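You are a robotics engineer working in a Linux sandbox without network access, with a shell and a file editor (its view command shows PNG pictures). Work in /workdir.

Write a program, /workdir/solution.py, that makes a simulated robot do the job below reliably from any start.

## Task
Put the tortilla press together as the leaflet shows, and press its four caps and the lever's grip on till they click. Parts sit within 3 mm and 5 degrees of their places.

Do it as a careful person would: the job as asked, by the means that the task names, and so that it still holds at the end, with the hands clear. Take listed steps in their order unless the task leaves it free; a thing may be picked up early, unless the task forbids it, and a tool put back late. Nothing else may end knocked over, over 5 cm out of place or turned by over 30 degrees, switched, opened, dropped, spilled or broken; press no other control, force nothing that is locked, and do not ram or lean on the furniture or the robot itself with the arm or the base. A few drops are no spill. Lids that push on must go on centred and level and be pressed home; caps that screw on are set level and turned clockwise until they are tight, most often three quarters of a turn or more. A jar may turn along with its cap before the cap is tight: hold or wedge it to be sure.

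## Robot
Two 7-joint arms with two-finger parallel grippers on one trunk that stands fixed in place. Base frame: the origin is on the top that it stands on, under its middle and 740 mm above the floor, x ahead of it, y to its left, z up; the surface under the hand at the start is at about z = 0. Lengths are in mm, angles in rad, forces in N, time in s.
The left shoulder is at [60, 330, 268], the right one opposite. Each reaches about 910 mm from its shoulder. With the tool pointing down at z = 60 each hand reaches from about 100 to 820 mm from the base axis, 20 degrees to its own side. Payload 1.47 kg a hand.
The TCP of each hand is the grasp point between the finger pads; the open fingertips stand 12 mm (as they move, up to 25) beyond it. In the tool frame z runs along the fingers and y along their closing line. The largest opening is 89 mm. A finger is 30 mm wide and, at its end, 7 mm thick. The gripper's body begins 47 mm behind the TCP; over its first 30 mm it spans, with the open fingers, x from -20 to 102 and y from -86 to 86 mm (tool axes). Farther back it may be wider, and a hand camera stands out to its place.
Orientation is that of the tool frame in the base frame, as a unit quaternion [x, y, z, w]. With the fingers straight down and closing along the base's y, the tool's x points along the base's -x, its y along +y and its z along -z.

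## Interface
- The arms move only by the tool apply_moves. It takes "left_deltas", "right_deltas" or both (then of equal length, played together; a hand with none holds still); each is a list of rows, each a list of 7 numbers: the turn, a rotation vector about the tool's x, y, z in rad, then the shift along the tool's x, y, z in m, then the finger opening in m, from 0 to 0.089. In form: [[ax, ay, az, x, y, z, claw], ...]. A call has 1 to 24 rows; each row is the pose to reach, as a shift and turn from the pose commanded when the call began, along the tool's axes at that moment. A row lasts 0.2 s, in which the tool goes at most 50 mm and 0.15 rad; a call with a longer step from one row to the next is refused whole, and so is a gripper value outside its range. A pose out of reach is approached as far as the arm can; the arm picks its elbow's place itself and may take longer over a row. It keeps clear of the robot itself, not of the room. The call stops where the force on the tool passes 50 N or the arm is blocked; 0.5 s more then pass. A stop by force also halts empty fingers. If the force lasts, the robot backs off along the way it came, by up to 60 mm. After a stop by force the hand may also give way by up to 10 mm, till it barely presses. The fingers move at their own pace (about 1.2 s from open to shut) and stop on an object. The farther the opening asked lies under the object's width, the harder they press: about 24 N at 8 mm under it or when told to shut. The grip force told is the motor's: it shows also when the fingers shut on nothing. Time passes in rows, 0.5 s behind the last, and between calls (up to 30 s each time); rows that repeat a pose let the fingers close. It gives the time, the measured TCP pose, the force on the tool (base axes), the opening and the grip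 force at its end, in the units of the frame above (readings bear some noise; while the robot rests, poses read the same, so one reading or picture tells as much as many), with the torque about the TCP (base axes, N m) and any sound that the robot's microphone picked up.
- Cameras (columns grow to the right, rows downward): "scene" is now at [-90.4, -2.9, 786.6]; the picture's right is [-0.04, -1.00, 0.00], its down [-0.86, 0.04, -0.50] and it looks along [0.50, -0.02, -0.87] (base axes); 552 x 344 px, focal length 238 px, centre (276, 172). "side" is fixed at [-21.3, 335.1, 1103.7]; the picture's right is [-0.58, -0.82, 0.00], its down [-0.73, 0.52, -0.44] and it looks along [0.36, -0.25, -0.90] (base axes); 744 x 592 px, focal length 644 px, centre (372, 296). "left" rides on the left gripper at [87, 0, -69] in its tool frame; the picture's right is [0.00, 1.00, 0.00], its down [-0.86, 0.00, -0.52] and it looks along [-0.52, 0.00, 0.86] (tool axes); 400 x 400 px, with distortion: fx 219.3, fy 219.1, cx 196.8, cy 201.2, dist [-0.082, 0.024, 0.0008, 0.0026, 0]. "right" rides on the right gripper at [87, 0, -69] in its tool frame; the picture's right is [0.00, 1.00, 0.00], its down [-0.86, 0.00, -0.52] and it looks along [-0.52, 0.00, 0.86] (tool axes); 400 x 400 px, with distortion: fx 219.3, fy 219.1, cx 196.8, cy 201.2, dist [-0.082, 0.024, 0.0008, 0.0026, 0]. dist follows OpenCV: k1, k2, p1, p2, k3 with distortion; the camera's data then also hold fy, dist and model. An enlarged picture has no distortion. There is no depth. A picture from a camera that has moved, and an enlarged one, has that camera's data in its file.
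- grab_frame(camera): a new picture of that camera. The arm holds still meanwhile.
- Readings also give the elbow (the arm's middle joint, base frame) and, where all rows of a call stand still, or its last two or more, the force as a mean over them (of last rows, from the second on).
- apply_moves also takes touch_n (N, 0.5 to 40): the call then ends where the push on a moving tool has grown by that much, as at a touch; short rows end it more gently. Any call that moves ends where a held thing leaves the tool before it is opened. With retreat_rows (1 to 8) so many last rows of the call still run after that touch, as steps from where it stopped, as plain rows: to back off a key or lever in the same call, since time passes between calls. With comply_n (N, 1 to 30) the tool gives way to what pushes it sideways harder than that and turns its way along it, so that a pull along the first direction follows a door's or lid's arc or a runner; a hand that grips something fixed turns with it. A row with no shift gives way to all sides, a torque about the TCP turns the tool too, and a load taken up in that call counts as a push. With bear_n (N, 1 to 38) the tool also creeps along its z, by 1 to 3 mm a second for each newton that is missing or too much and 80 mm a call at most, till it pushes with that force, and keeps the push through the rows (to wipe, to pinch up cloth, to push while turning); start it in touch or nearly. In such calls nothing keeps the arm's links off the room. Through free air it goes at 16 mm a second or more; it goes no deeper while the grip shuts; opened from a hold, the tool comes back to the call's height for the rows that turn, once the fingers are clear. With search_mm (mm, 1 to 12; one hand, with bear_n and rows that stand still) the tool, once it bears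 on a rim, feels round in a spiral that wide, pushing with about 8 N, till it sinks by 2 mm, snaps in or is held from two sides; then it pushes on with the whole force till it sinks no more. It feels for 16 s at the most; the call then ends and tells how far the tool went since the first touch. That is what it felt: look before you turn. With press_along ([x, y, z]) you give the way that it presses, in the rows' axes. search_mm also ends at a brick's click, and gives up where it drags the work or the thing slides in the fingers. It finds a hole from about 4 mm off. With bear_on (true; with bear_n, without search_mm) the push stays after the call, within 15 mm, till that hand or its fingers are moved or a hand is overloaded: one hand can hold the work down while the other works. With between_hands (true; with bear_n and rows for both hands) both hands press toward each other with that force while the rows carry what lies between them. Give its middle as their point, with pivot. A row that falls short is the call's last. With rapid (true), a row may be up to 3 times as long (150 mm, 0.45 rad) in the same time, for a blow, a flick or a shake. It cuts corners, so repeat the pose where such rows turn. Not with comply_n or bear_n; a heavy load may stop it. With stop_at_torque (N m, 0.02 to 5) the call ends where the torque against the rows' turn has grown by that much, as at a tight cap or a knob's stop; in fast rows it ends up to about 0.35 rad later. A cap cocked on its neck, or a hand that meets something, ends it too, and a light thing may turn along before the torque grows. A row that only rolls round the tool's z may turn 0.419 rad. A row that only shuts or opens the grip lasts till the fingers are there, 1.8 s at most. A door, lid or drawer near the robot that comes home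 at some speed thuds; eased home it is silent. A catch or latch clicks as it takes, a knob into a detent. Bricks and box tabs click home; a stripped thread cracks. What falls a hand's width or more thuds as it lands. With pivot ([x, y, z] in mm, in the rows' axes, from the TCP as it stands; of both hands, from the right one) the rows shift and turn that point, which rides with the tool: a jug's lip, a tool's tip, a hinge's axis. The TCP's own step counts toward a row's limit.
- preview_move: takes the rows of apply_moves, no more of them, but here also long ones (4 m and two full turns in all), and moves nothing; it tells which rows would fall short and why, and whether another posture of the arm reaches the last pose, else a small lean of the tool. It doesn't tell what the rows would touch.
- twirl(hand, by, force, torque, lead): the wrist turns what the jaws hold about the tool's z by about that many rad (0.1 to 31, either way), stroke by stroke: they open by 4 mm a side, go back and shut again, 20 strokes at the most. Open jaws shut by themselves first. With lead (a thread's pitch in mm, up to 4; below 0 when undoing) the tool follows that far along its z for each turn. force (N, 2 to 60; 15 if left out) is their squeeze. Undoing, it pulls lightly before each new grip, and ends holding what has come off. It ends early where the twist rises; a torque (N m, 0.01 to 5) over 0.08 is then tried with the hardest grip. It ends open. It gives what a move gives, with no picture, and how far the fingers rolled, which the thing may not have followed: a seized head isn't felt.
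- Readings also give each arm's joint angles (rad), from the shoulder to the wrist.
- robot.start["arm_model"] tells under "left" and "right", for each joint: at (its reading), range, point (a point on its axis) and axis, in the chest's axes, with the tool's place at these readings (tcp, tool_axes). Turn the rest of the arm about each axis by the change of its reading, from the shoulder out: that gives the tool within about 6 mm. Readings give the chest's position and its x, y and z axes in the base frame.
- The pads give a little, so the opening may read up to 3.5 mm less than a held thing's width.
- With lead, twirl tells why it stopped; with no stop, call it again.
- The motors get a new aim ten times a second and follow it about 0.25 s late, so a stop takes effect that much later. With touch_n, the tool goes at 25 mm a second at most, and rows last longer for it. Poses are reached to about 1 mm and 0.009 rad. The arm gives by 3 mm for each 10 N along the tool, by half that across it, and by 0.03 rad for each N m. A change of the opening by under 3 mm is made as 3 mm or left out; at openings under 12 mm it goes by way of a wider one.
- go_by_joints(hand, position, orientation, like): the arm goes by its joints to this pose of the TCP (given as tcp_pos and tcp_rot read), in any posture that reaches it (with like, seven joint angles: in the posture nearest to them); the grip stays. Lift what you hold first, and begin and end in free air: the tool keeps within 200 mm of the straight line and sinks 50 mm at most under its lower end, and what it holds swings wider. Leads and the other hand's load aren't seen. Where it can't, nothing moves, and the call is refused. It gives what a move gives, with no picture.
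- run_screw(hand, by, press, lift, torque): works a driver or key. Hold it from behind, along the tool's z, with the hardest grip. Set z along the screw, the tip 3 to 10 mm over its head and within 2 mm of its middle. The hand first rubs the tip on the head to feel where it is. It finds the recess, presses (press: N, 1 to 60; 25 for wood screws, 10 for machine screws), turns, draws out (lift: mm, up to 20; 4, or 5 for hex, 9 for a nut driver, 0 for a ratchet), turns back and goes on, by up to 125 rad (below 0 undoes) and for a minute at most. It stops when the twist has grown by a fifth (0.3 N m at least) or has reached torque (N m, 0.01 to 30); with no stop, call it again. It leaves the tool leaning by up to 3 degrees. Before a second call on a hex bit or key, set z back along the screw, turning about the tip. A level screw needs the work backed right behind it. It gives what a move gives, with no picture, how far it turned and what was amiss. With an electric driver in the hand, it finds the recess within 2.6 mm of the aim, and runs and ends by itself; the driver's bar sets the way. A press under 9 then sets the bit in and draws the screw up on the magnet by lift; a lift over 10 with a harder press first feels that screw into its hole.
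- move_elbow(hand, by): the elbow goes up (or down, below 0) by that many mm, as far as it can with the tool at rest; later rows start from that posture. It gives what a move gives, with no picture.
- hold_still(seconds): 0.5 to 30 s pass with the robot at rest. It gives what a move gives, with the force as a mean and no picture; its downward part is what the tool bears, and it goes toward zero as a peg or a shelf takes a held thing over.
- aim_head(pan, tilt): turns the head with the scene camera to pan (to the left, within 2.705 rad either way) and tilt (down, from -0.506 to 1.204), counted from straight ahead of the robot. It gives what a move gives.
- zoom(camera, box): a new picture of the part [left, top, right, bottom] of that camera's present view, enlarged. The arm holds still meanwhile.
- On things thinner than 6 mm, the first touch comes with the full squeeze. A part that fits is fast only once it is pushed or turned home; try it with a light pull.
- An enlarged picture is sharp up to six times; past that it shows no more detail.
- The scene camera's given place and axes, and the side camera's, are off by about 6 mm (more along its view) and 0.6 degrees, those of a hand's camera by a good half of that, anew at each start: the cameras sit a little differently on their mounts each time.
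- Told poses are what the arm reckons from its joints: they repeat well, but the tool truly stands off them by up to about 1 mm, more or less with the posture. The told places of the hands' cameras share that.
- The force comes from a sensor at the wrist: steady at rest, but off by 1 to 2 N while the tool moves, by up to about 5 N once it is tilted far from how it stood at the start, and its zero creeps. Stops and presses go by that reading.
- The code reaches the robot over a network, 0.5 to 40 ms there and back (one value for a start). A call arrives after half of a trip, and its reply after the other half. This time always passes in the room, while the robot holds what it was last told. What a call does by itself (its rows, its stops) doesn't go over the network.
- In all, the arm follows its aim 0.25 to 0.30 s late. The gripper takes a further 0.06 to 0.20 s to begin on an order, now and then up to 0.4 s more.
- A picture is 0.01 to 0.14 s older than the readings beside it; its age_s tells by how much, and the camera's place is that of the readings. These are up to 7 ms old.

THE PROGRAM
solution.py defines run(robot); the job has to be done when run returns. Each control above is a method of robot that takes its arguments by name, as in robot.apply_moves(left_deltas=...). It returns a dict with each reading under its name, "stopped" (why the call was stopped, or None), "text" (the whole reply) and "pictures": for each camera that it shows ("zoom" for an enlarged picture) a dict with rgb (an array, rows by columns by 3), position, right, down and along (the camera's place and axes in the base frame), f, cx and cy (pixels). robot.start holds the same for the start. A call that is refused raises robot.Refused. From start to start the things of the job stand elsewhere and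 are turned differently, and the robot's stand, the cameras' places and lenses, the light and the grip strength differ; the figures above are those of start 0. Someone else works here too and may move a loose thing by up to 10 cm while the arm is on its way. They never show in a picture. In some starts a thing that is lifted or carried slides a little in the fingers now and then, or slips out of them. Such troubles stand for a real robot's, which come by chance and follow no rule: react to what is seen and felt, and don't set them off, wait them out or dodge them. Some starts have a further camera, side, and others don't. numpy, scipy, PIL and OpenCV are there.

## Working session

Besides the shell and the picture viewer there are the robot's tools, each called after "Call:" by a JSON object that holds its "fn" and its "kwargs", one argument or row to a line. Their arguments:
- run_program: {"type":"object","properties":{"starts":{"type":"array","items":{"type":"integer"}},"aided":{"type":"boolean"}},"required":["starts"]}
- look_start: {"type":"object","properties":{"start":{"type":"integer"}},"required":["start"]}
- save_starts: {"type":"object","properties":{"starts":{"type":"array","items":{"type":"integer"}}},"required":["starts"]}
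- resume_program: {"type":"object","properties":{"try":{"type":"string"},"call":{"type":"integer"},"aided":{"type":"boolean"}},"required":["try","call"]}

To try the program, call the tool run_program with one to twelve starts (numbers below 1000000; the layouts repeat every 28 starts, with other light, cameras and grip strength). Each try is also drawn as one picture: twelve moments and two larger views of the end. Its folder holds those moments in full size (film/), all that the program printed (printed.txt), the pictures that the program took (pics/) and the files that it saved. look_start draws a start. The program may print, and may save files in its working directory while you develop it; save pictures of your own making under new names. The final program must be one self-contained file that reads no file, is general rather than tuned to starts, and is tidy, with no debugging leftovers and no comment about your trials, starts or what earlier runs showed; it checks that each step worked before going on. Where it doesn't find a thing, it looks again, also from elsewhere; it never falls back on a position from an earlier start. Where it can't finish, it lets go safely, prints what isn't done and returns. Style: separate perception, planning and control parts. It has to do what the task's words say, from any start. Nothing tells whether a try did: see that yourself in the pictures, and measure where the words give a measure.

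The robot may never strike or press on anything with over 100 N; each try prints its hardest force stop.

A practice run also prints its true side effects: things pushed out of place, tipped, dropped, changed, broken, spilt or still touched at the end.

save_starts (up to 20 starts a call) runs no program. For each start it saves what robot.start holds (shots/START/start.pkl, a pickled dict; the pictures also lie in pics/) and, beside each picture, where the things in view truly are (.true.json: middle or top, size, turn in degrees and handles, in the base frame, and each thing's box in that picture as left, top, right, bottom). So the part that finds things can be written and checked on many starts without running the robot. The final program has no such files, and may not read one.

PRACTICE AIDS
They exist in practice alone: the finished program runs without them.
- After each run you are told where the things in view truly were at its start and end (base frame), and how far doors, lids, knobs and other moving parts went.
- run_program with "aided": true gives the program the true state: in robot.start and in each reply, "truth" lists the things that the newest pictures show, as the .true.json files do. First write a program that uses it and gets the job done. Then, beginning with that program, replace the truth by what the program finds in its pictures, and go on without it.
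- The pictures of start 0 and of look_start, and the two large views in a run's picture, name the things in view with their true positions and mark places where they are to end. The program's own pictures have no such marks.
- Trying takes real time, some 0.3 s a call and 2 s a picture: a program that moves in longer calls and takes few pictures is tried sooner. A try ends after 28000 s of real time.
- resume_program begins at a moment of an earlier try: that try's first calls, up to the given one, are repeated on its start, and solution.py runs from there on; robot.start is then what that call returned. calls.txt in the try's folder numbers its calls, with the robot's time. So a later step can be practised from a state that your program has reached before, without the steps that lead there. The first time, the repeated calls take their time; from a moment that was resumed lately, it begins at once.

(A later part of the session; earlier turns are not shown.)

```bash
cd /workdir && cat src/6_job.py
```

```text
# ======================================================================================
# The job
# ======================================================================================

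# anchor: the step whose part carries the seat (else the base does); seat: the part's place on the anchor.
# Heights over the seat: entry, where the part begins to go in; drop, where it is planned to be let go;
# floor, which the fingers stay over. lean: how far the hand may lean there, in degrees.
# push: the most force to press the part home with; clicks: whether it clicks when it is home.
Step = collections.namedtuple("Step", "name kind anchor seat entry drop floor lean push clicks")
# spot: a frame on the face to be pressed, z up; slack: how much higher the face may lie.
Push = collections.namedtuple("Push", "spot slack force")
CAP_DEPTH = 8.7


def cap_steps(posts, name):
    return [Step(f"cap {number} on the {name} posts", "cap", None, top - CAP_DEPTH * Z, CAP_DEPTH, 0, 0, 35, 43, True)
            for number, top in enumerate(posts, 1)]


STEPS = [
    Step("thickness pin", "pin", None, PIN_HOLE - 13 * Z, 13, 7.2, 25, 20, 12, False),
    Step("leaf", "leaf", None, 44 * Z, 22, 0, 6, 20, 0, False),
    *cap_steps(SHORT_POSTS, "short"),
    Step("wear block", "block", "leaf", 17 * Z, 12, 0, 1, 20, 0, False),
    Step("lever", "lever", None, np.array([110.0, 0, 73]), 22, 0, 0, 20, 0, False),
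    *cap_steps(TALL_POSTS, "tall"),
    Step("grip", "grip", "lever", LEVER_PEG, 18, 0, 6, 35, 43, True),
]
# A push on the grip would prise the lever's axle up against its caps, so the other hand holds the lever down.
BRACE, BRACE_PUSH = np.array([-25.0, 0, 13]), 31
PRISED = STEPS[5:8]
ROUNDS = 20         # of looking and acting, for one step
PRESSES = 3         # for one part that does not click
HOVER = 14.0        # the gap under a held part when it is lined up
NUDGES = [(0, 0), (0, 0), (1.4, 0), (-1.4, 0), (0, 1.2), (0, -1.2)]     # along the tool's x and y, try by try


class Hands:
    """Picks parts up, puts them in or down, and presses them home."""

    def __init__(self, bench, pilot):
        self.bench, self.pilot = bench, pilot
        self.barred = []        # tool poses at which an arm has failed

    def go_near(self, arm, work, shift, past=False):
        """Takes the hand to the shift from a pose to work at: past the other arm, or once that is parked."""
        try:
            (self.pilot.go_past if past else self.pilot.travel)(arm, shifted(work, shift))
            if not arm.reaches(work):
                raise Setback(f"the {arm.side} arm cannot reach the place")
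        except Setback:
            if not arm.held or arm.holds():
                self.barred.append((arm.side, work))
            raise

    def pick(self, transfer, part):
        arm, out = self.pilot.arms[transfer.side], outward(transfer.pick)
        arm.grip(transfer.opening)
        self.go_near(arm, transfer.pick, 55 * out)
        found = track(transfer.part, [arm.look(about(part.surface, 12))], leeway((2, 2, 0.2), 0.3),
                      self.bench.things(part), grid(8, 8, 0, step=0.8))
        note("before pick", found, found.thing.centre - part.centre)
        if found.share < 0.3 or norm(found.thing.centre - part.centre) > 3.5:
            raise Setback(f"the {part.kind} has moved")
        target = found.thing.pose @ inverse(transfer.part.pose) @ transfer.pick
        arm.settle(shifted(target, 30 * out))
        if arm.feel_along((target[:3, 3] - arm.tool[:3, 3]) @ out * out, 4, 6):
            arm.move(shifted(arm.aim, out))
        if arm.is_at(target, 3, 0.05):
            arm.grip(held_width(part.at(inverse(target) @ found.thing.pose)) - 10)
            held = part.at(inverse(arm.tool) @ found.thing.pose)
            arm.held = held.at(shifted(held.pose, -Y * held.centre[1]))
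            self.bench.loose.remove(part)
        note("picked", arm.opening, twist_between(target, arm.tool, ORIGIN))
        if not arm.holds():
            self.barred.append((arm.side, transfer.pick))
            raise Setback(f"the fingers did not get hold of the {part.kind}")
        arm.glide(shifted(arm.aim, 40 * out), 10)
        return arm

    def look_at_hold(self, arm, seat):
        """Finds how the held part sits in the hand now; gives the picture, which shows the seat too."""
        if not arm.holds():
            raise Setback(f"the {arm.held.kind} has slipped out")
        part = arm.held.at(arm.tool @ arm.held.pose)
        view = arm.look(about(np.r_[part.surface, part.at(seat).surface], 35))
        found = find_in_hand(arm.held, arm.tool, view, self.bench.things())
        held = arm.held.at(inverse(arm.tool) @ found.thing.pose)
        note("hold", found, twist_between(arm.held.pose, held.pose, held.shape.centre))
        if found.share > 0.3:
            arm.held = held
        return view

    def lower(self, arm, target, up, entry):
        """Lines the hand up over the target and goes down till it touches; gives the height left, or None."""
        arm.settle(shifted(target, (entry + 4) * up))
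        for force in (5, 11):
            touched = arm.feel_along(((target[:3, 3] - arm.tool[:3, 3]) @ up - 6) * up, 2, force)
            height = (arm.tool[:3, 3] - target[:3, 3]) @ up
            note("lowered", touched, height, arm.reading("force"))
            if not arm.holds():
                raise Setback(f"the {arm.held.kind} has slipped out")
            if not touched or height < 3 or not entry:
                break
        return height if touched else None

    def let_go(self, arm, frame=None):
        """Opens the fingers and backs away; the part is taken to stay at the frame, or where it is."""
        part = arm.held.at(arm.tool @ arm.held.pose if frame is None else frame)
        arm.grip(held_width(arm.held) + RELEASE)
        arm.held = None
        self.bench.loose.append(part)
        arm.glide(shifted(arm.aim, 40 * outward(arm.aim)), 10)
        return part

    def insert(self, arm, step, anchor, place):
        """Puts the held part on its seat, and gives it; or gives None and keeps it, if it will not go in."""
        self.go_near(arm, place, (step.entry - step.drop + HOVER) * Z)
        for nudge in NUDGES:
            view = self.look_at_hold(arm, anchor.pose @ pose(step.seat))
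            others = self.bench.things() + [arm.held.at(arm.tool @ arm.held.pose)]
            found = track(anchor, [view], leeway((3, 3, 0.1), (0.05, 0.05, 0.3)), others, grid(5, 5, 0, step=0.8),
                          each_view=FIXED)
            note("anchor", found, found.thing.centre - anchor.centre)
            if found.share < 0.25:
                raise Setback("the press is not where it was")
            seat = found.thing.pose @ pose(step.seat)
            target, up = lined_up(arm.aim, arm.held, seat), seat[:3, 2]
            target = shifted(target, np.cross(up, np.cross(target[:3, :2] @ nudge, up)))
            rest = max(0.0, seat[2, 3] + step.floor - fingers(target, arm.opening).surface[:, 2].min())
            if rest > step.entry - 4 or not arm.is_at(target, 100, 0.3):
                return None
            height = self.lower(arm, target, up, step.entry if rest < 3 else step.entry)
            if height is not None and height < rest + min(5.0, (step.entry - rest) / 2):
                return self.let_go(arm, target @ arm.held.pose)
            arm.glide(shifted(arm.aim, (step.entry + HOVER - (height or -6)) * up), 5)
        return None

    def set_down(self, arm, place):
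        """Leaves the held part on the bench, with the hand about at the place."""
        frame = place @ arm.held.pose
        self.go_near(arm, place, 30 * Z)
        self.look_at_hold(arm, frame)
        self.lower(arm, lined_up(arm.aim, arm.held, frame), Z, 0)
        return self.let_go(arm)

    def put_away(self, arm):
        """Leaves the held part on any free spot."""
        part = arm.held.at(arm.tool @ arm.held.pose)
        clearance = self.pilot.clearance(arm)
        for goals in resting_goals(self.bench, [clearance], part):
            place = plan_placing(clearance, arm.held, [frame for goal in goals for frame in goal.poses], self.barred)
            if place is not None:
                return self.set_down(arm, place)
        raise Setback(f"there is no place to put the {part.kind} down")

    def press(self, pushes):
        """Presses with the tips of the shut fingers. Where there are two pushes, the first lasts through the second."""
        arms, spots, up = list(self.pilot.arms.values()), [push.spot for push in pushes], pushes[-1].spot[:3, 2]
        plan = next(filter(None, (plan_presses(self.bench, arms, spots, self.barred, lean)
                                  for lean in rad([0, 18, 30]))), None)
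        if plan is None:
            raise Setback("the hands cannot get at the place to press")
        for number, (arm, target) in enumerate(plan):
            arm.grip(0)
            if len(plan) > 1 or not arm.is_at(shifted(target, 40 * up), 30, 0.15):
                self.go_near(arm, target, 40 * up, past=number > 0)
        for (arm, target), push in zip(plan, pushes):
            arm.settle(shifted(target, push.slack * up))
            zero = arm.reading("force")
            touched = arm.feel_along(-(push.slack + 5) * up, 2, 3)
            note("touch", touched, (arm.tool[:3, 3] - target[:3, 3]) @ up)
            if not touched:
                break
            arm.bear(-up, push.force, zero)
        for arm, target in plan[::-1]:
            arm.glide(shifted(target, 35 * up), 8)
        for arm, _ in plan[1:]:
            self.pilot.park(arm)

    def back_off(self):
        """After a setback: opens fingers that have lost their part, and lifts hands that are low."""
        for arm in self.pilot.arms.values():
            if arm.held and not arm.holds():
                arm.held = None
                arm.grip(arm.opening + RELEASE)
            if arm.tool[2, 3] < 180:
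                arm.move(shifted(arm.aim, 45 * (Z if arm.held else outward(arm.aim))), 10)


class Job:
    """Puts the press together, one step after the other."""

    def __init__(self, robot):
        self.link, self.bench = Link(robot), Bench()
        self.pilot = Pilot(self.link, self.bench)
        self.scout, self.hands = Scout(self.link, self.bench, self.pilot), Hands(self.bench, self.pilot)
        self.surveyed, self.faults, self.trouble = False, {}, "it does not sit as it should"
        self.arm = self.pilot.arms["right"]                         # the arm that worked last
        self.clicked, self.presses = set(), collections.Counter()   # by step, since its part was picked up

    def holder(self):
        return next((arm for arm in self.pilot.arms.values() if arm.held), None)

    def open_steps(self):
        return [step for step in STEPS if step.name not in self.bench.fitted]

    def wanted(self):
        """How many parts of each kind should lie loose."""
        kinds = collections.Counter(step.kind for step in self.open_steps())
        return kinds - collections.Counter(arm.held.kind for arm in self.pilot.arms.values() if arm.held)

    def anchor(self, step):
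        return self.bench.on_base(self.bench.fitted[step.anchor]) if step.anchor else self.bench.base

    def seat(self, step):
        return self.anchor(step).pose @ pose(step.seat)

    def goal(self, step):
        seat = self.seat(step)
        turns = circle(12 if step.kind in ROUND else 2 if step.kind == "block" else 1)
        frames = [shifted(seat, step.drop * Z) @ level(ORIGIN, turn) for turn in turns]
        return Goal(frames, seat[2, 3] + step.floor, rad(step.lean))

    def clearances(self, part):
        return [self.pilot.clearance(arm, part) for arm in (self.arm, self.pilot.other(self.arm))]

    def neighbours(self, part, within):
        """The small parts near this one, the nearest first."""
        gaps = {thing: gap_between(thing, part) for thing in self.bench.loose
                if thing is not part and thing.kind not in LARGE}
        return sorted((thing for thing in gaps if gaps[thing] < within), key=gaps.get)

    def plan_straight(self, step, part):
        return plan_transfer(self.clearances(part), part, [self.goal(step)], self.hands.barred)

    def plan_next(self, step, part):
        """The part to take next, how, and whether it then goes to its seat. A part that cannot go straight there
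        is first stood on a free spot; one that cannot be taken at all is first rid of a neighbour."""
        transfer = self.plan_straight(step, part)
        if transfer:
            return part, transfer, True
        for taken in [part, *self.neighbours(part, 50)]:
            transfer = plan_move(self.bench, self.clearances(taken), taken, self.hands.barred)
            if transfer:
                return taken, transfer, False
        return None, None, False

    def fetch(self, step, part):
        for neighbour in self.neighbours(part, 30):
            self.scout.examine(self.arm, neighbour)
        taken, transfer, straight = self.plan_next(step, part)
        note("plan", taken, transfer, straight)
        if not transfer:
            self.hands.barred.clear()
            raise Setback(f"there is no way to take the {part.kind}")
        self.clicked.discard(step.name)
        self.presses[step.name] = 0
        self.arm = self.hands.pick(transfer, taken)
        if straight:
            self.deliver(self.arm, step, transfer.place)
        else:
            self.hands.set_down(self.arm, transfer.place)

    def deliver(self, arm, step, place=None):
        """Puts the held part on its seat, or else down again."""
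        if place is None and arm.held.kind == step.kind:
            place = plan_placing(self.pilot.clearance(arm), arm.held, self.goal(step).poses, self.hands.barred)
        clicks = self.link.clicks
        part = None if place is None else self.hands.insert(arm, step, self.anchor(step), place)
        if part is None:
            self.hands.put_away(arm)
        elif self.link.clicks > clicks:
            self.clicked.add(step.name)
        elif step.push:
            self.press(step, part)

    def press(self, step, part):
        pushes = [Push(part.pose @ pose(Z * part.shape.high[2]), step.entry + 2, step.push)]
        if step.anchor == "lever":
            pushes.insert(0, Push(self.anchor(step).pose @ pose(BRACE), 8, BRACE_PUSH))
        clicks = self.link.clicks
        try:
            self.hands.press(pushes)
            self.presses[step.name] += 1
        finally:
            if self.link.clicks > clicks:
                self.clicked.add(step.name)

    def check(self, step, found):
        """Notes the part as fitted if it sits as it should; tells whether it lies over its seat at least."""
        part, anchor = found.thing, self.anchor(step)
        if misfit(part, self.seat(step))[0] > 8:
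            return False
        seen = fit(anchor, found.views, leeway((3, 3, 0.5), (0.1, 0.1, 0.5)), self.bench.things(), each_view=FIXED)
        seat = (seen.thing if seen.share > 0.3 else anchor).pose @ pose(step.seat)
        aside, over, turn = misfit(part, seat)
        shift, presses = carry(inverse(seat), part.centre) - part.shape.centre, self.presses[step.name]
        home = not step.clicks or step.name in self.clicked or (presses >= 2 and over < 0.5)
        note("check", seen, aside, over, np.degrees(turn), home, shift)
        if aside < 3 and abs(over) < 2.5 and turn < rad(4.5) and (home or presses >= PRESSES):
            if not home:
                self.faults[step.name] = "it did not click"
            self.bench.loose.remove(part)
            frame = inverse(self.bench.base.pose) @ self.seat(step) @ pose(shift * [1, 1, 0])
            self.bench.fitted[step.name] = part.at(frame)
        return aside < 4 and -2.5 < over < step.entry - 2 and turn < rad(15)

    def advance(self, step):
        """Looks at how things stand, and does the next thing that the step needs."""
        if not self.surveyed:
            self.hands.back_off()
            self.scout.survey(self.wanted())
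            self.surveyed = True
        if self.holder():
            self.arm = self.holder()
            return self.deliver(self.arm, step)
        guesses = [thing for thing in self.bench.loose if thing.kind == step.kind]
        if not guesses:
            raise Setback(f"the {step.kind} is not to be seen")
        guess = min(guesses, key=lambda thing: norm(thing.centre - self.seat(step)[:3, 3]))
        if misfit(guess, self.seat(step))[0] > 8:
            transfer = self.plan_straight(step, guess)
            self.arm = self.pilot.arms[transfer.side if transfer else SIDES[bool(guess.centre[1] < 0)]]
        found = self.scout.examine(self.arm, guess)
        over_seat = self.check(step, found)
        if step.name in self.bench.fitted:
            return None
        if over_seat and step.push and self.presses[step.name] < PRESSES:
            return self.press(step, found.thing)
        return self.fetch(step, found.thing)

    def reopen(self, step):
        """Takes a step as not done, so that its part is looked at again."""
        if step.name in self.bench.fitted:
            self.bench.loose.append(self.bench.on_base(self.bench.fitted.pop(step.name)))
        self.clicked.discard(step.name)
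        self.presses[step.name] = 0

    def withdraw(self):
        """Leaves the hands empty and clear of the work."""
        for _ in range(3):
            with contextlib.suppress(Setback):
                self.hands.back_off()
                if self.holder():
                    self.hands.put_away(self.holder())
                self.pilot.park()
                return

    def work(self):
        rounds = collections.Counter()
        while self.open_steps() and rounds[self.open_steps()[0].name] < ROUNDS:
            step, pops = self.open_steps()[0], self.link.pops
            rounds[step.name] += 1
            note("STEP", step.name)
            try:
                self.advance(step)
            except Setback as setback:
                note("SETBACK", setback)
                self.surveyed, self.trouble = False, setback
            if self.link.pops > pops:
                for loosened in PRISED:
                    self.reopen(loosened)

    def do(self):
        self.work()
        self.withdraw()
        for step in self.open_steps():
            self.faults[step.name] = self.trouble if step is self.open_steps()[0] else "not begun"
        print("; ".join(f"Not done: {name} ({why})" for name, why in self.faults.items()) or "The press is put together.")


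def run(robot):
    Job(robot).do()
```

```bash
cd /workdir && cat src/3_planning.py
```

```text
# ======================================================================================
# Planning: postures, clearance, viewpoints, grasps and routes
# ======================================================================================

SIDES = ("left", "right")
WIDE_OPEN = 89.0
AMPLE, NARROW, RELEASE = 16.0, 7.0, 12.0        # how much wider than a part the fingers open to take it and to let go
MOST_LEAN = rad(68)
CAMERA_PLACE = np.array([87.0, 0.0, -70.0])
WALL_RIGHT, WALL_AHEAD = 620.0, 345.0       # from the board's middle to the window sills
MAST_FOOT = Thing("mast", np.eye(4), Shape(rod(50, 0, 135), Box((-100, 75), (-25, 25), (50, 135))))
MAST = Thing("mast", np.eye(4), Shape(*MAST_FOOT.shape.solids, Box((-110, 25), (-25, 25), (135, 700)),
                                      Box((-160, 0), (-80, 80), (700, 870))))
SHOULDERS = [Thing("shoulder", level([60, y, 0]), Shape(rod(62, 0, 320))) for y in (330, -330)]
HUBS = [(360, 60, 240), (340, 260, 300)]        # for the left arm
TRAVEL_FLOOR = 100.0        # the hand swings over this height, clear of whatever may have been moved

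# The right arm, stretched upward, from its shoulder: joints below the link, its two ends, its radius.
LINKS = [(0, (0, 0, -240), (0, 0, -110), 58), (1, (0, 0, -110), (0, 0, 0), 50), (1, (0, 0, 0), (0, 30, 0), 52),
         (2, (0, 30, 0), (0, 85, 0), 50), (2, (0, 85, 0), (0, 70, 110), 42), (2, (0, 60, 115), (0, 0, 135), 46),
         (2, (0, 0, 135), (0, 0, 200), 46), (3, (0, 0, 200), (52, 0, 293), 46), (3, (52, 10, 293), (52, -30, 293), 46),
         (4, (52, -30, 293), (52, -85, 293), 46), (4, (52, -85, 293), (-10, -60, 390), 40),
         (4, (-10, -60, 390), (-25, 0, 420), 42), (4, (-25, 0, 420), (-25, 0, 480), 42),
         (5, (-25, 0, 480), (-25, 60, 560), 38), (5, (-25, 60, 560), (-25, 65, 635), 36),
         (6, (-25, 40, 635), (-25, -10, 635), 42), (6, (-25, 0, 635), (-101, 0, 635), 44),
         (6, (-101, 0, 625), (-101, 0, 700), 44)]

# Where the pads bear on a part: its width, the place along its x, and the range along its z.
PADS = {"pin": (16.0, 0, 13, 26), "cap": (31.0, 0, 0, 12.4), "grip": (32.0, 0, 8, 32),
        "block": (21.6, 0, -10, 10), "leaf": (31.6, -13, 6, 18), "lever": (21.6, -113, 1, 13)}

# Tilts in degrees to leave a round part at: upright, about to fall upright, lying, about to fall over, upside down.
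RESTING = {"cap": [[0], [15, -15, 30, -30, 45, -45], [90, -90], [180]],
           "grip": [[0], [15, -15], [90, -90], [105, -105, 120, -120], [180]],
           "pin": [[0], [90, -90], [105, -105, 120, -120], [180]]}


class Kinematics:
    """One arm's joints, worked out from the model that the robot tells."""

    def __init__(self, start, side):
        model = start["arm_model"][side]
        chest = pose(start["chest position"], rot(rotvec(np.transpose(start["chest axes"]))))
        self.ranges = np.array(model["range"])
        self.points, self.axes = carry(chest, model["point"]), unit(np.array(model["axis"]) @ chest[:3, :3].T)
        self.tip = chest @ pose(model["tcp"], rot(rotvec(np.transpose(model["tool_axes"]))))
        self.tip, self.points, self.axes = self.forward(-np.array(model["at"]))
        self.sense = np.sign(self.axes[0, 2])
        balls = [(link, self.points[0] + place * [1, self.sense, 1], radius)
                 for link, a, b, radius in LINKS for place in np.linspace(a, b, 4)]
        self.links, self.centres, self.radii = (np.array(column) for column in zip(*balls))

    def frames(self, joints):
        frames = [np.eye(4)]
        for point, axis, joint in zip(self.points, self.axes, joints):
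            turn = rot(axis * joint)
            frames.append(frames[-1] @ pose(point - turn @ point, turn))
        return np.array(frames)

    def forward(self, joints):
        """The tool's pose, a point on each joint's axis, and the axes."""
        frames = self.frames(joints)
        turn = functools.partial(np.einsum, "nij,nj->ni", frames[:7, :3, :3])
        return frames[7] @ self.tip, turn(self.points) + frames[:7, :3, 3], turn(self.axes)

    def balls(self, joints):
        frames = self.frames(joints)[self.links]
        return np.einsum("nij,nj->ni", frames[:, :3, :3], self.centres) + frames[:, :3, 3]

    def solve(self, tool):
        """Joints that reach the pose with the elbow upright and well off their limits, or None."""
        toward = tool[:3, 3] - 250 * tool[:3, 2] - self.points[0]
        joints = np.array([self.sense * np.arctan2(toward[1], toward[0]), 0, 0, 2.1, 0, 1, 0])
        joints[6] = self.sense * rotvec(self.forward(joints)[0][:3, :3].T @ tool[:3, :3])[2]
        for _ in range(40):
            now, points, axes = self.forward(joints)
            error = twist_between(now, tool, ORIGIN) / [300, 300, 300, 1, 1, 1]
            if norm(error) < 1e-3:
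                joints[6] = (joints[6] + np.pi) % (2 * np.pi) - np.pi
                room = np.minimum(joints - self.ranges[:, 0], self.ranges[:, 1] - joints)
                return joints if (room > [0.3, 0.1, 0, 0.08, 0.9, 0.1, 0.2]).all() and joints[3] > 0.55 else None
            slope = np.r_[np.cross(axes, now[:3, 3] - points).T / 300, axes.T] * [1, 1, 0, 1, 1, 1, 1]
            step = slope.T @ np.linalg.solve(slope @ slope.T + 1e-3 * np.eye(6), error)
            joints = joints + step * min(1, 0.4 / np.abs(step).max())
        return None


def awkwardness(joints):
    """A cost for a stretched or folded arm, and for a wrist that is twisted or nearly straight."""
    excess = [1.3 - joints[3], joints[3] - 2.8, abs(joints[4]) - 1.0, 0.5 - joints[5], 1.5 * (abs(joints[6]) - 2.1)]
    return 3 * float(np.square(np.maximum(excess, 0)).sum())


def crowding(gaps, least, ample):
    """A cost that is nothing from the ample gap on, and endless under the least."""
    gaps = np.atleast_1d(gaps)
    return np.inf if gaps.min() < least else float((np.maximum((ample - gaps) / (ample - least), 0) ** 2).sum())


def gap_between(a, b):
    gap = b.distance(a.surface).min()
    return min(gap, a.distance(b.surface).min()) if gap < 25 else gap


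class Bench:
    """What is known of the things on the bench."""

    def __init__(self):
        self.base = self.board = None
        self.fixed, self.loose = [], []
        self.fitted = {}        # by step: the part, with its pose on the base

    def on_base(self, part):
        return part.at(self.base.pose @ part.pose)

    def press(self):
        return [self.base] + [self.on_base(part) for part in self.fitted.values()] if self.base else []

    def is_on_press(self, thing):
        own = carry(inverse(self.base.pose), thing.centre)
        return self.base.shape.bounds.distance(own[None] * [1, 1, 0] + 30 * Z)[0] < 0 and own[2] > 25

    def things(self, without=None):
        things = self.press() + self.fixed + self.loose + [self.board]
        return [thing for thing in things if thing and thing is not without]

    def walls(self):
        """Planes, as a normal toward the robot and an offset."""
        if not self.board:
            return np.array([[0, 0, -1, -2000.0]])
        x, y, _ = self.board.pose[:3, 3]
        return np.array([[0, 1, 0, y - WALL_RIGHT], [-1, 0, 0, -x - WALL_AHEAD]])


class Clearance:
    """Rates poses of one arm by how near they come to the bench, the things on it and the robot itself."""

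    def __init__(self, bench, arm, other, without=None):
        self.side, self.model, self.things, self.walls = arm.side, arm.model, bench.things(without), bench.walls()
        self.robot = [MAST, Thing("hand", other.tool), fingers(other.tool, other.opening)]
        self.centres, self.radii = other.model.balls(other.joints), other.model.radii

    def gaps(self, mover, balls, floor):
        """The mover's gaps to the floor and the things, and those to the walls and the robot."""
        points, low = mover.surface, self.model.links <= 2
        centres, radii = np.r_[self.centres, balls[low]], np.r_[self.radii, self.model.radii[low]]
        near = [points[:, 2].min() - floor] + [gap_between(mover, thing) for thing in self.things]
        far = [(points @ self.walls[:, :3].T - self.walls[:, 3]).min(), (mover.distance(centres, 100) - radii).min()]
        return np.array(near), np.array(far + [gap_between(mover, thing) for thing in self.robot])

    def of_links(self, balls):
        moving = self.model.links > 2
        balls, radii = balls[moving], self.model.radii[moving]
        gaps = [(thing.distance(balls, 100) - radii).min() for thing in self.things + self.robot]
        gaps += [(balls[:, 2] - radii).min(), ((balls @ self.walls[:, :3].T - self.walls[:, 3]).min(1) - radii).min()]
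        apart = (norm(balls[:, None] - self.centres, axis=2) - radii[:, None] - self.radii).min()
        return crowding(gaps, 8, 35) + crowding(apart, 20, 60)

    def of_hand(self, tool, balls, opening, spare=0.0, held=None, floor=0.0):
        movers = [(Thing("hand", tool), 5, 20), (fingers(tool, opening), 1, 4)]
        cost = 0.0
        for mover, least, ample in movers + ([(held.at(tool @ held.pose), 1, 4)] if held else []):
            near, far = self.gaps(mover, balls, floor)
            cost += crowding(near - spare, least, ample) + crowding(far, 10, 35)
            if cost == np.inf:
                break
        return cost

    def in_reach(self, tool):
        joints = self.model.solve(tool)
        return joints is not None and self.of_links(self.model.balls(joints)) < np.inf

    def of_posture(self, tool, opening, spare=0.0, held=None):
        """The cost of standing at the tool's pose."""
        joints = self.model.solve(tool)
        if joints is None:
            return np.inf
        balls = self.model.balls(joints)
        cost = awkwardness(joints) + self.of_links(balls)
        return cost + self.of_hand(tool, balls, opening, spare, held) if cost < np.inf else cost

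    def of_approach(self, tool, opening):
        """The cost of working at the tool's pose, and of coming and going."""
        cost = 0.0
        for distance in (0, 20, 55, 110):
            cost = max(cost, self.of_posture(shifted(tool, distance * outward(tool)), opening))
            if cost == np.inf:
                break
        return cost

    def lets_shut(self, tool, width):
        return all(gap_between(fingers(tool, width), thing) > 1 for thing in self.things)

    def allows_sweep(self, start, end, opening, spare, held):
        """Whether the arm may go straight from one set of joints to the other."""
        for joints in np.linspace(start, end, 2 + int(np.abs(end - start) @ [14, 14, 8, 10, 6, 6, 4])):
            balls, tool = self.model.balls(joints), self.model.forward(joints)[0]
            if self.of_links(balls) + self.of_hand(tool, balls, opening, spare, held, TRAVEL_FLOOR) == np.inf:
                return False
        return True

    def way_up(self, tool, height, opening, held):
        """A pose at this height that the tool can rise to in a straight line, or None."""
        rise = height - tool[2, 3]
        if rise < 1:
            return tool
        inward = unit(([360, 0, 0] - tool[:3, 3]) * [1, 1, 0] + 1e-6)
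        for way in (outward(tool), Z, Z + 0.4 * inward, Z + inward):
            if all(self.of_posture(shifted(tool, distance / way[2] * way), opening, held=held) < np.inf
                   for distance in np.linspace(rise, 0, 1 + int(rise / 40), endpoint=False)):
                return shifted(tool, rise / way[2] * way)
        return None


def outward(tool):
    """The way that the hand leaves a part by: halfway between up and back, in the plane of the pads."""
    way = Z - tool[:3, 2]
    return unit(way - (way @ tool[:3, 1]) * tool[:3, 1])


def plan_route(clearance, arm, goal):
    """Where to rise to, the pose over the goal, and the joints to swing through from one to the other; or None.
    Where there is no room to swing straight there, the wrist turns at a hub in the open."""
    way_up = functools.cache(lambda end, height: clearance.way_up((arm.aim, goal)[end], height, arm.opening, arm.held))
    for hub, spare, height in itertools.product((None, *HUBS), (10, 3), (0, 140, 165, 190, 220, 270, 340)):
        start, end = way_up(0, height), way_up(1, height)
        if start is None or end is None:
            continue
        stops = [arm.joints if start is arm.aim else arm.model.solve(start), arm.model.solve(end)]
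        if hub:
            stops[1:1] = 2 * [arm.model.solve(pose(hub * side_signs(arm.side), pointing_down(np.pi)))]
        if any(joints is None for joints in stops):
            continue
        if hub:
            stops[1:3] = np.r_[stops[1][:6], stops[0][6]], np.r_[stops[2][:6], stops[3][6]]
        if all(clearance.allows_sweep(*leg, arm.opening, spare, arm.held) for leg in itertools.pairwise(stops)):
            return start, end, stops[1:]
    return None


def side_signs(side):
    """What the left arm's places are multiplied by for this arm."""
    return np.array([1, 1 if side == "left" else -1, 1])


def standing(arm, tool, opening):
    """The arm as it would stand, empty-handed, at this pose."""
    return types.SimpleNamespace(side=arm.side, model=arm.model, tool=tool, aim=tool, joints=arm.model.solve(tool),
                                 opening=opening, held=None)


def parked(arm):
    """The arm high over its own side, out of the head's view and the other arm's way."""
    signs = side_signs(arm.side)
    return standing(arm, pose([300, 330, 520] * signs, pointing_down(-signs[1] * np.pi / 2)), WIDE_OPEN)


Viewpoint = collections.namedtuple("Viewpoint", "cost tool ray")


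def plan_viewpoints(clearance, thing, elevations):
    """Tool poses from which the hand's camera sees the thing, the best first."""
    options, distance, screens = [], 185 + 0.9 * thing.shape.radius, [*clearance.things, MAST, *SHOULDERS]
    for azimuth, elevation, farther in itertools.product(circle(12), rad(elevations), (0, 80)):
        ray = heading(azimuth) * np.cos(elevation) - Z * np.sin(elevation)
        eye, turn = thing.centre - (distance + farther) * ray, pointing_down(azimuth, elevation - rad(69))
        tool = pose(eye - turn @ CAMERA_PLACE, turn)
        cost = clearance.of_posture(tool, WIDE_OPEN, 12)
        if cost < np.inf:
            points = thing.surface[::5]
            hidden = np.any([other.hides(eye, points, -1) for other in screens], axis=0).mean()
            options.append(Viewpoint(cost + 12 * hidden + farther / 60 + abs(elevation - rad(64)), tool, ray))
    return sorted(options, key=lambda option: option.cost)


def next_viewpoint(options, rays, tool, wanted=None):
    """The best viewpoint that differs from the rays taken so far, lies near the tool, and looks as wanted."""
    def cost(option):
        alike = sum(8 * max(0.0, 0.6 - angle(option.ray, ray)) for ray in rays)
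        unwanted = 0 if wanted is None else 6 * angle(option.ray, wanted)
        return option.cost + alike + unwanted + 0.3 * norm(rotvec(option.tool[:3, :3] @ tool[:3, :3].T))
    return min(options, key=cost)


def held_width(held):
    """How far apart the pads are on a part that has this pose in the tool's frame."""
    return held.shape.high[2] if held.kind in ROUND and abs(held.axis[1]) > 0.7 else PADS[held.kind][0]


class Grasps:
    """The ways to hold one kind of part, as tool poses in the part's frame: closing along its y, or on its ends.
    Those of one turn are parallel; those of one family differ only in depth."""

    def __init__(self, kind, by_ends=False):
        self.width, place, low, high = PADS[kind]
        middle, reach = np.array([place, 0, (low + high) / 2]), (high - low) / 2
        pitches = circle(24) if kind in ROUND else rad(np.arange(-75, 76, 15) if kind == "block" else [-15, 0, 15])
        turns = [pointing_down(yaw, pitch) for yaw in circle(1 if kind in ROUND and not by_ends else 2) for pitch in pitches]
        if by_ends:
            self.width, middle, reach = SHAPES[kind].high[2], SHAPES[kind].centre, 4
            turns = [rot(X * np.pi / 2) @ turn for turn in turns]
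        tip, rows = fingertip(self.width), []
        self.middles = [pose(middle - tip * turn[:, 2], turn) for turn in turns]
        for family, (turn, aside) in enumerate(itertools.product(range(len(turns)), range(-12, 13, 3))):
            line = spread(-reach, reach, 0.5)[:, None] * (Z if by_ends else turns[turn][2])
            for depth in np.arange(-6, 14, 0.5):
                tool = self.middles[turn] @ pose([aside, 0, depth])
                borne = 0.5 * ((np.abs(line[:, 0] - aside) < 13.5) & (line[:, 2] < depth - 1.5)).sum()
                fouls = kind == "leaf" and fingers(tool, self.width).surface[:, 2].min() < low + 1.5
                if 4.5 + 2 * by_ends <= borne <= 18 and not fouls:
                    rows.append((tool, turn, family, 0.4 * max(0, 9 - borne) - 0.03 * borne + abs(aside) / 5 + by_ends))
        self.tools, self.turns, self.families, self.costs = (np.array(column) for column in zip(*rows))
        solids = [*SHAPES["hand"].solids, *finger_shape(int(self.width)).solids]
        corners = np.array([corner for solid in solids for corner in itertools.product(*zip(solid.low, solid.high))])
        self.corners = np.array([carry(tool, corners) for tool in self.tools], np.float32)

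    def rate(self, frame, floor, most_lean):
        """Each grasp's cost for leaning when the part has this pose; endless if the hand dips under the floor."""
        lowest = (self.corners @ frame[2, :3]).min(1) + frame[2, 3]
        lean = np.arccos(np.clip(-self.tools[:, :3, 2] @ frame[2, :3], -1, 1))
        return np.where((lowest > floor + 1.8) & (lean < most_lean), lean + 3 * lean ** 2, np.inf)


@functools.cache
def grasps_of(kind):
    return [Grasps(kind, by_ends) for by_ends in (False, True)[:1 + (kind in ROUND)]]


def same_looking(part):
    """The poses at which the part would lie just as it does."""
    if part.kind in ROUND:
        lean = np.arctan2(part.axis[1], part.axis[0]) if abs(part.axis[2]) < 0.995 else 0.0
        frame = pose(part.pose[:3, 3], rot(swing(Z, part.axis)) @ rot(Z * lean))
        return [frame @ level(ORIGIN, turn) for turn in circle(16)]
    return [part.pose @ pose(ORIGIN, rot(X * turn)) for turn in circle(4 if part.kind == "block" else 1)]


# Poses to leave a part at, alike but for their yaw; the height that the hand stays over; how far it may lean.
Goal = collections.namedtuple("Goal", "poses floor lean cost", defaults=[MOST_LEAN, 0.0])
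Transfer = collections.namedtuple("Transfer", "cost side pick place opening part")


class Access:
    """What it costs one arm to work at a part that has one pose, grasp by grasp; worked out when asked for."""

    def __init__(self, clearance, grasps, frame, barred):
        self.clearance, self.grasps, self.frame, self.barred = clearance, grasps, frame, barred
        self.in_reach = functools.cache(lambda turn: clearance.in_reach(frame @ grasps.middles[turn]))
        self.cost = functools.cache(self.work_out)

    def tool(self, grasp):
        return self.frame @ self.grasps.tools[grasp]

    def work_out(self, grasp, spare):
        if not self.in_reach(self.grasps.turns[grasp]) or is_barred(self.barred, self.clearance.side, self.tool(grasp)):
            return np.inf
        cost = self.clearance.of_approach(self.tool(grasp), self.grasps.width + spare)
        return cost if cost == np.inf or self.clearance.lets_shut(self.tool(grasp), self.grasps.width) else np.inf


def plan_transfer(clearances, part, goals, barred):
    """The best way to take the part to one of the goals with one of the arms, or None."""
    options = []
    for grasps, clearance in itertools.product(grasps_of(part.kind), clearances):
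        picks = [Access(clearance, grasps, frame, barred) for frame in same_looking(part)]
        at_picks = [grasps.costs + grasps.rate(pick.frame, part.surface[:, 2].min(), MOST_LEAN) for pick in picks]
        for goal in goals:
            places = [Access(clearance, grasps, frame, barred) for frame in goal.poses]
            at_goal = grasps.rate(goal.poses[0], goal.floor, goal.lean)
            for pick, at_pick in zip(picks, at_picks):
                costs = at_pick + 1.5 * at_goal + goal.cost
                order = np.argsort(costs)[:np.isfinite(costs).sum()]
                options += [(costs[grasp], grasp, pick, places)
                            for grasp in order[np.unique(grasps.families[order], return_index=True)[1]]]
    best = Transfer(np.inf, *[None] * 5)
    for cost, grasp, pick, places in sorted(options, key=lambda option: option[0]):
        if cost > best.cost - 1.5:
            break
        if cost + pick.cost(grasp, NARROW) < best.cost:
            at_pick, spare = min((pick.cost(grasp, AMPLE), AMPLE), (pick.cost(grasp, NARROW) + 1, NARROW))
            place = min(places, key=lambda access: access.cost(grasp, RELEASE))
            cost += at_pick + place.cost(grasp, RELEASE)
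            if cost < best.cost:
                best = Transfer(cost, pick.clearance.side, pick.tool(grasp), place.tool(grasp),
                                pick.grasps.width + spare, part.at(pick.frame))
    return best if best.side else None


def plan_placing(clearance, held, frames, barred):
    """The best of the poses to leave a held part at, as the tool's pose there; or None."""
    tools = [frame @ inverse(held.pose) for frame in frames]
    leans = [angle(tool[:3, 2], -Z) for tool in tools]
    options = [(clearance.of_approach(tool, held_width(held) + RELEASE) + 3 * lean ** 2, tool)
               for tool, lean in zip(tools, leans) if lean < MOST_LEAN and not is_barred(barred, clearance.side, tool)]
    cost, tool = min(options, key=lambda option: option[0], default=(np.inf, None))
    return tool if cost < np.inf else None


def is_barred(barred, side, tool):
    """Whether the arm has failed at a pose like this one before."""
    return any(side == other and norm(twist_between(failed, tool, ORIGIN) / [20, 20, 20, 0.3, 0.3, 0.3]) < 1
               for other, failed in barred)


def pressing_pose(spot, turn):
    """The tool's pose, turned this way in the spot's frame, at which the lowest of the shut fingertips is on it."""
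    lowest = -np.sign(turn[2].round(6)) * [15, 7, fingertip(0)]
    return spot @ pose(-turn @ lowest, turn)


def plan_presses(bench, arms, spots, barred, lean):
    """For each of one or two spots (frames, z up) an arm and its pose; the first hand leans by so much, any way."""
    def cost(arm, tool, other):
        if is_barred(barred, arm.side, tool):
            return np.inf
        return Clearance(bench, arm, other).of_approach(shifted(tool, 5 * Z), 0)

    def ways(spot, arm, other):
        leans = [rot(heading(way) * lean) for way in circle(4)] if lean and spot is spots[0] else [np.eye(3)]
        tools = [pressing_pose(spot, pointing_down(yaw) @ turn) for yaw in circle(12) for turn in leans]
        trips = [norm(twist_between(arm.tool, tool, ORIGIN) / [300, 300, 300, 3, 3, 3]) for tool in tools]
        return [(cost(arm, tool, parked(other)) + trip, (arm, tool)) for tool, trip in zip(tools, trips)]

    options = [tuple(zip(*choice)) for order in (arms, arms[::-1])
               for choice in itertools.product(*map(ways, spots, order, order[::-1]))]
    least, best = np.inf, None
    for costs, presses in sorted(options, key=lambda option: sum(option[0])):
        total = sum(costs)
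        if total > least - 0.5 or total == np.inf:
            break
        for (first, first_tool), (second, tool) in itertools.pairwise(presses):
            other = standing(first, first_tool, 0)
            total += cost(second, tool, other)
            if total < least and not plan_route(Clearance(bench, second, other), parked(second), shifted(tool, 40 * Z)):
                total = np.inf
        if total < least:
            least, best = total, presses
    return best


def free_spots(bench, clearances, part, count=7):
    """Flat places in easy reach, with nothing about them, to put the part down on; the best first."""
    own = grid(220, 440, 0, step=20)
    inside = -Box((-160, 160), (-300, 300), (-500, 500)).distance(own)
    points = carry(bench.board.pose, own) * [1, 1, 0] + np.outer(inside > 0, BOARD_TOP * Z)
    others = [thing for thing in bench.things(part) if thing is not bench.board]
    room = np.min([thing.distance(points + 5 * Z, 150) for thing in others], axis=0) - part.shape.radius
    easy = np.min([thing.distance(points + 5 * Z, 300) for thing in SHOULDERS + [MAST]], axis=0)
    usable = ((np.abs(inside) > 0.6 * part.shape.radius + 8) & (room > 8) & (easy > 90) & (points[:, 0] < 500)
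              & ((inside < 0) | (own[:, 1] < 150)))
    costs = (norm(points - part.centre, axis=1) / 20 + np.abs(points[:, 1]) / 12
             - np.minimum(room, 50) - np.minimum(easy, 170) / 2)
    spots = []
    for point in points[usable][np.argsort(costs[usable])]:
        tools = [pose(point + 35 * Z, pointing_down(yaw)) for yaw in circle(4)]
        if len(spots) < count and all(norm(point - spot) > 70 for spot in spots) and any(
                clearance.of_approach(tool, 45) < 2 for clearance in clearances for tool in tools):
            spots.append(point)
    return spots


def resting_goal(part, tilt, spot, cost=0.0):
    """The part tilted by so many degrees and standing on the spot, at any yaw."""
    turn = rot(Y * rad(tilt))
    offset = turn @ part.shape.centre * [1, 1, 0] + Z * (part.shape.surface @ turn[2]).min()
    return Goal([level(spot, yaw) @ pose(-offset, turn) for yaw in circle(8)], spot[2], cost=cost)


def resting_goals(bench, clearances, part):
    """Groups of goals at which to leave the part on the bench, from the most wanted to the least."""
    spots = free_spots(bench, clearances, part)
    for tilts in RESTING.get(part.kind, [[0]]):
        yield [resting_goal(part, tilt, spot, 0.4 * rank) for tilt in tilts for rank, spot in enumerate(spots)]


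def plan_move(bench, clearances, part, barred):
    """A transfer that leaves the part on a free spot: upright, or else so that it can be stood up next."""
    better = []
    for goals in resting_goals(bench, clearances, part):
        while goals:
            transfer = plan_transfer(clearances, part, goals, barred)
            if not transfer:
                break
            left = part.at(transfer.place @ inverse(transfer.pick) @ transfer.part.pose)
            if abs(left.axis[2]) > 0.1 or plan_transfer(clearances, left, better, barred):
                return transfer
            goals = [goal._replace(poses=[frame for frame in goal.poses if sum(misfit(left, frame)[::2]) > 0.1])
                     for goal in goals]
            goals = [goal for goal in goals if goal.poses]
        better += goals
    return None


def lined_up(tool, held, seat):
    """The tool pose, nearest to the given one, that puts the held part on the seat."""
    now = tool @ held.pose
    if held.kind in ROUND:
        options = [pose(seat[:3, 3], rot(swing(now[:3, 2], seat[:3, 2])) @ now[:3, :3])]
    else:
        options = [seat, seat @ level(ORIGIN, np.pi)]
    return min(options, key=lambda frame: angle(frame[:3, 0], now[:3, 0])) @ inverse(held.pose)


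def misfit(part, seat):
    """How far the part lies aside of the seat and over it, and by what angle it is turned from it."""
    own = part.at(inverse(seat) @ part.pose)
    shift = own.centre - part.shape.centre
    if part.kind in ROUND:
        turn = angle(own.axis, Z)
    else:
        flips = [level(ORIGIN, yaw) for yaw in circle(2 if part.kind == "block" else 1)]
        turn = min(norm(rotvec((frame @ flip)[:3, :3])) for frame in same_looking(own) for flip in flips)
    return norm(shift[:2]), shift[2], turn
```

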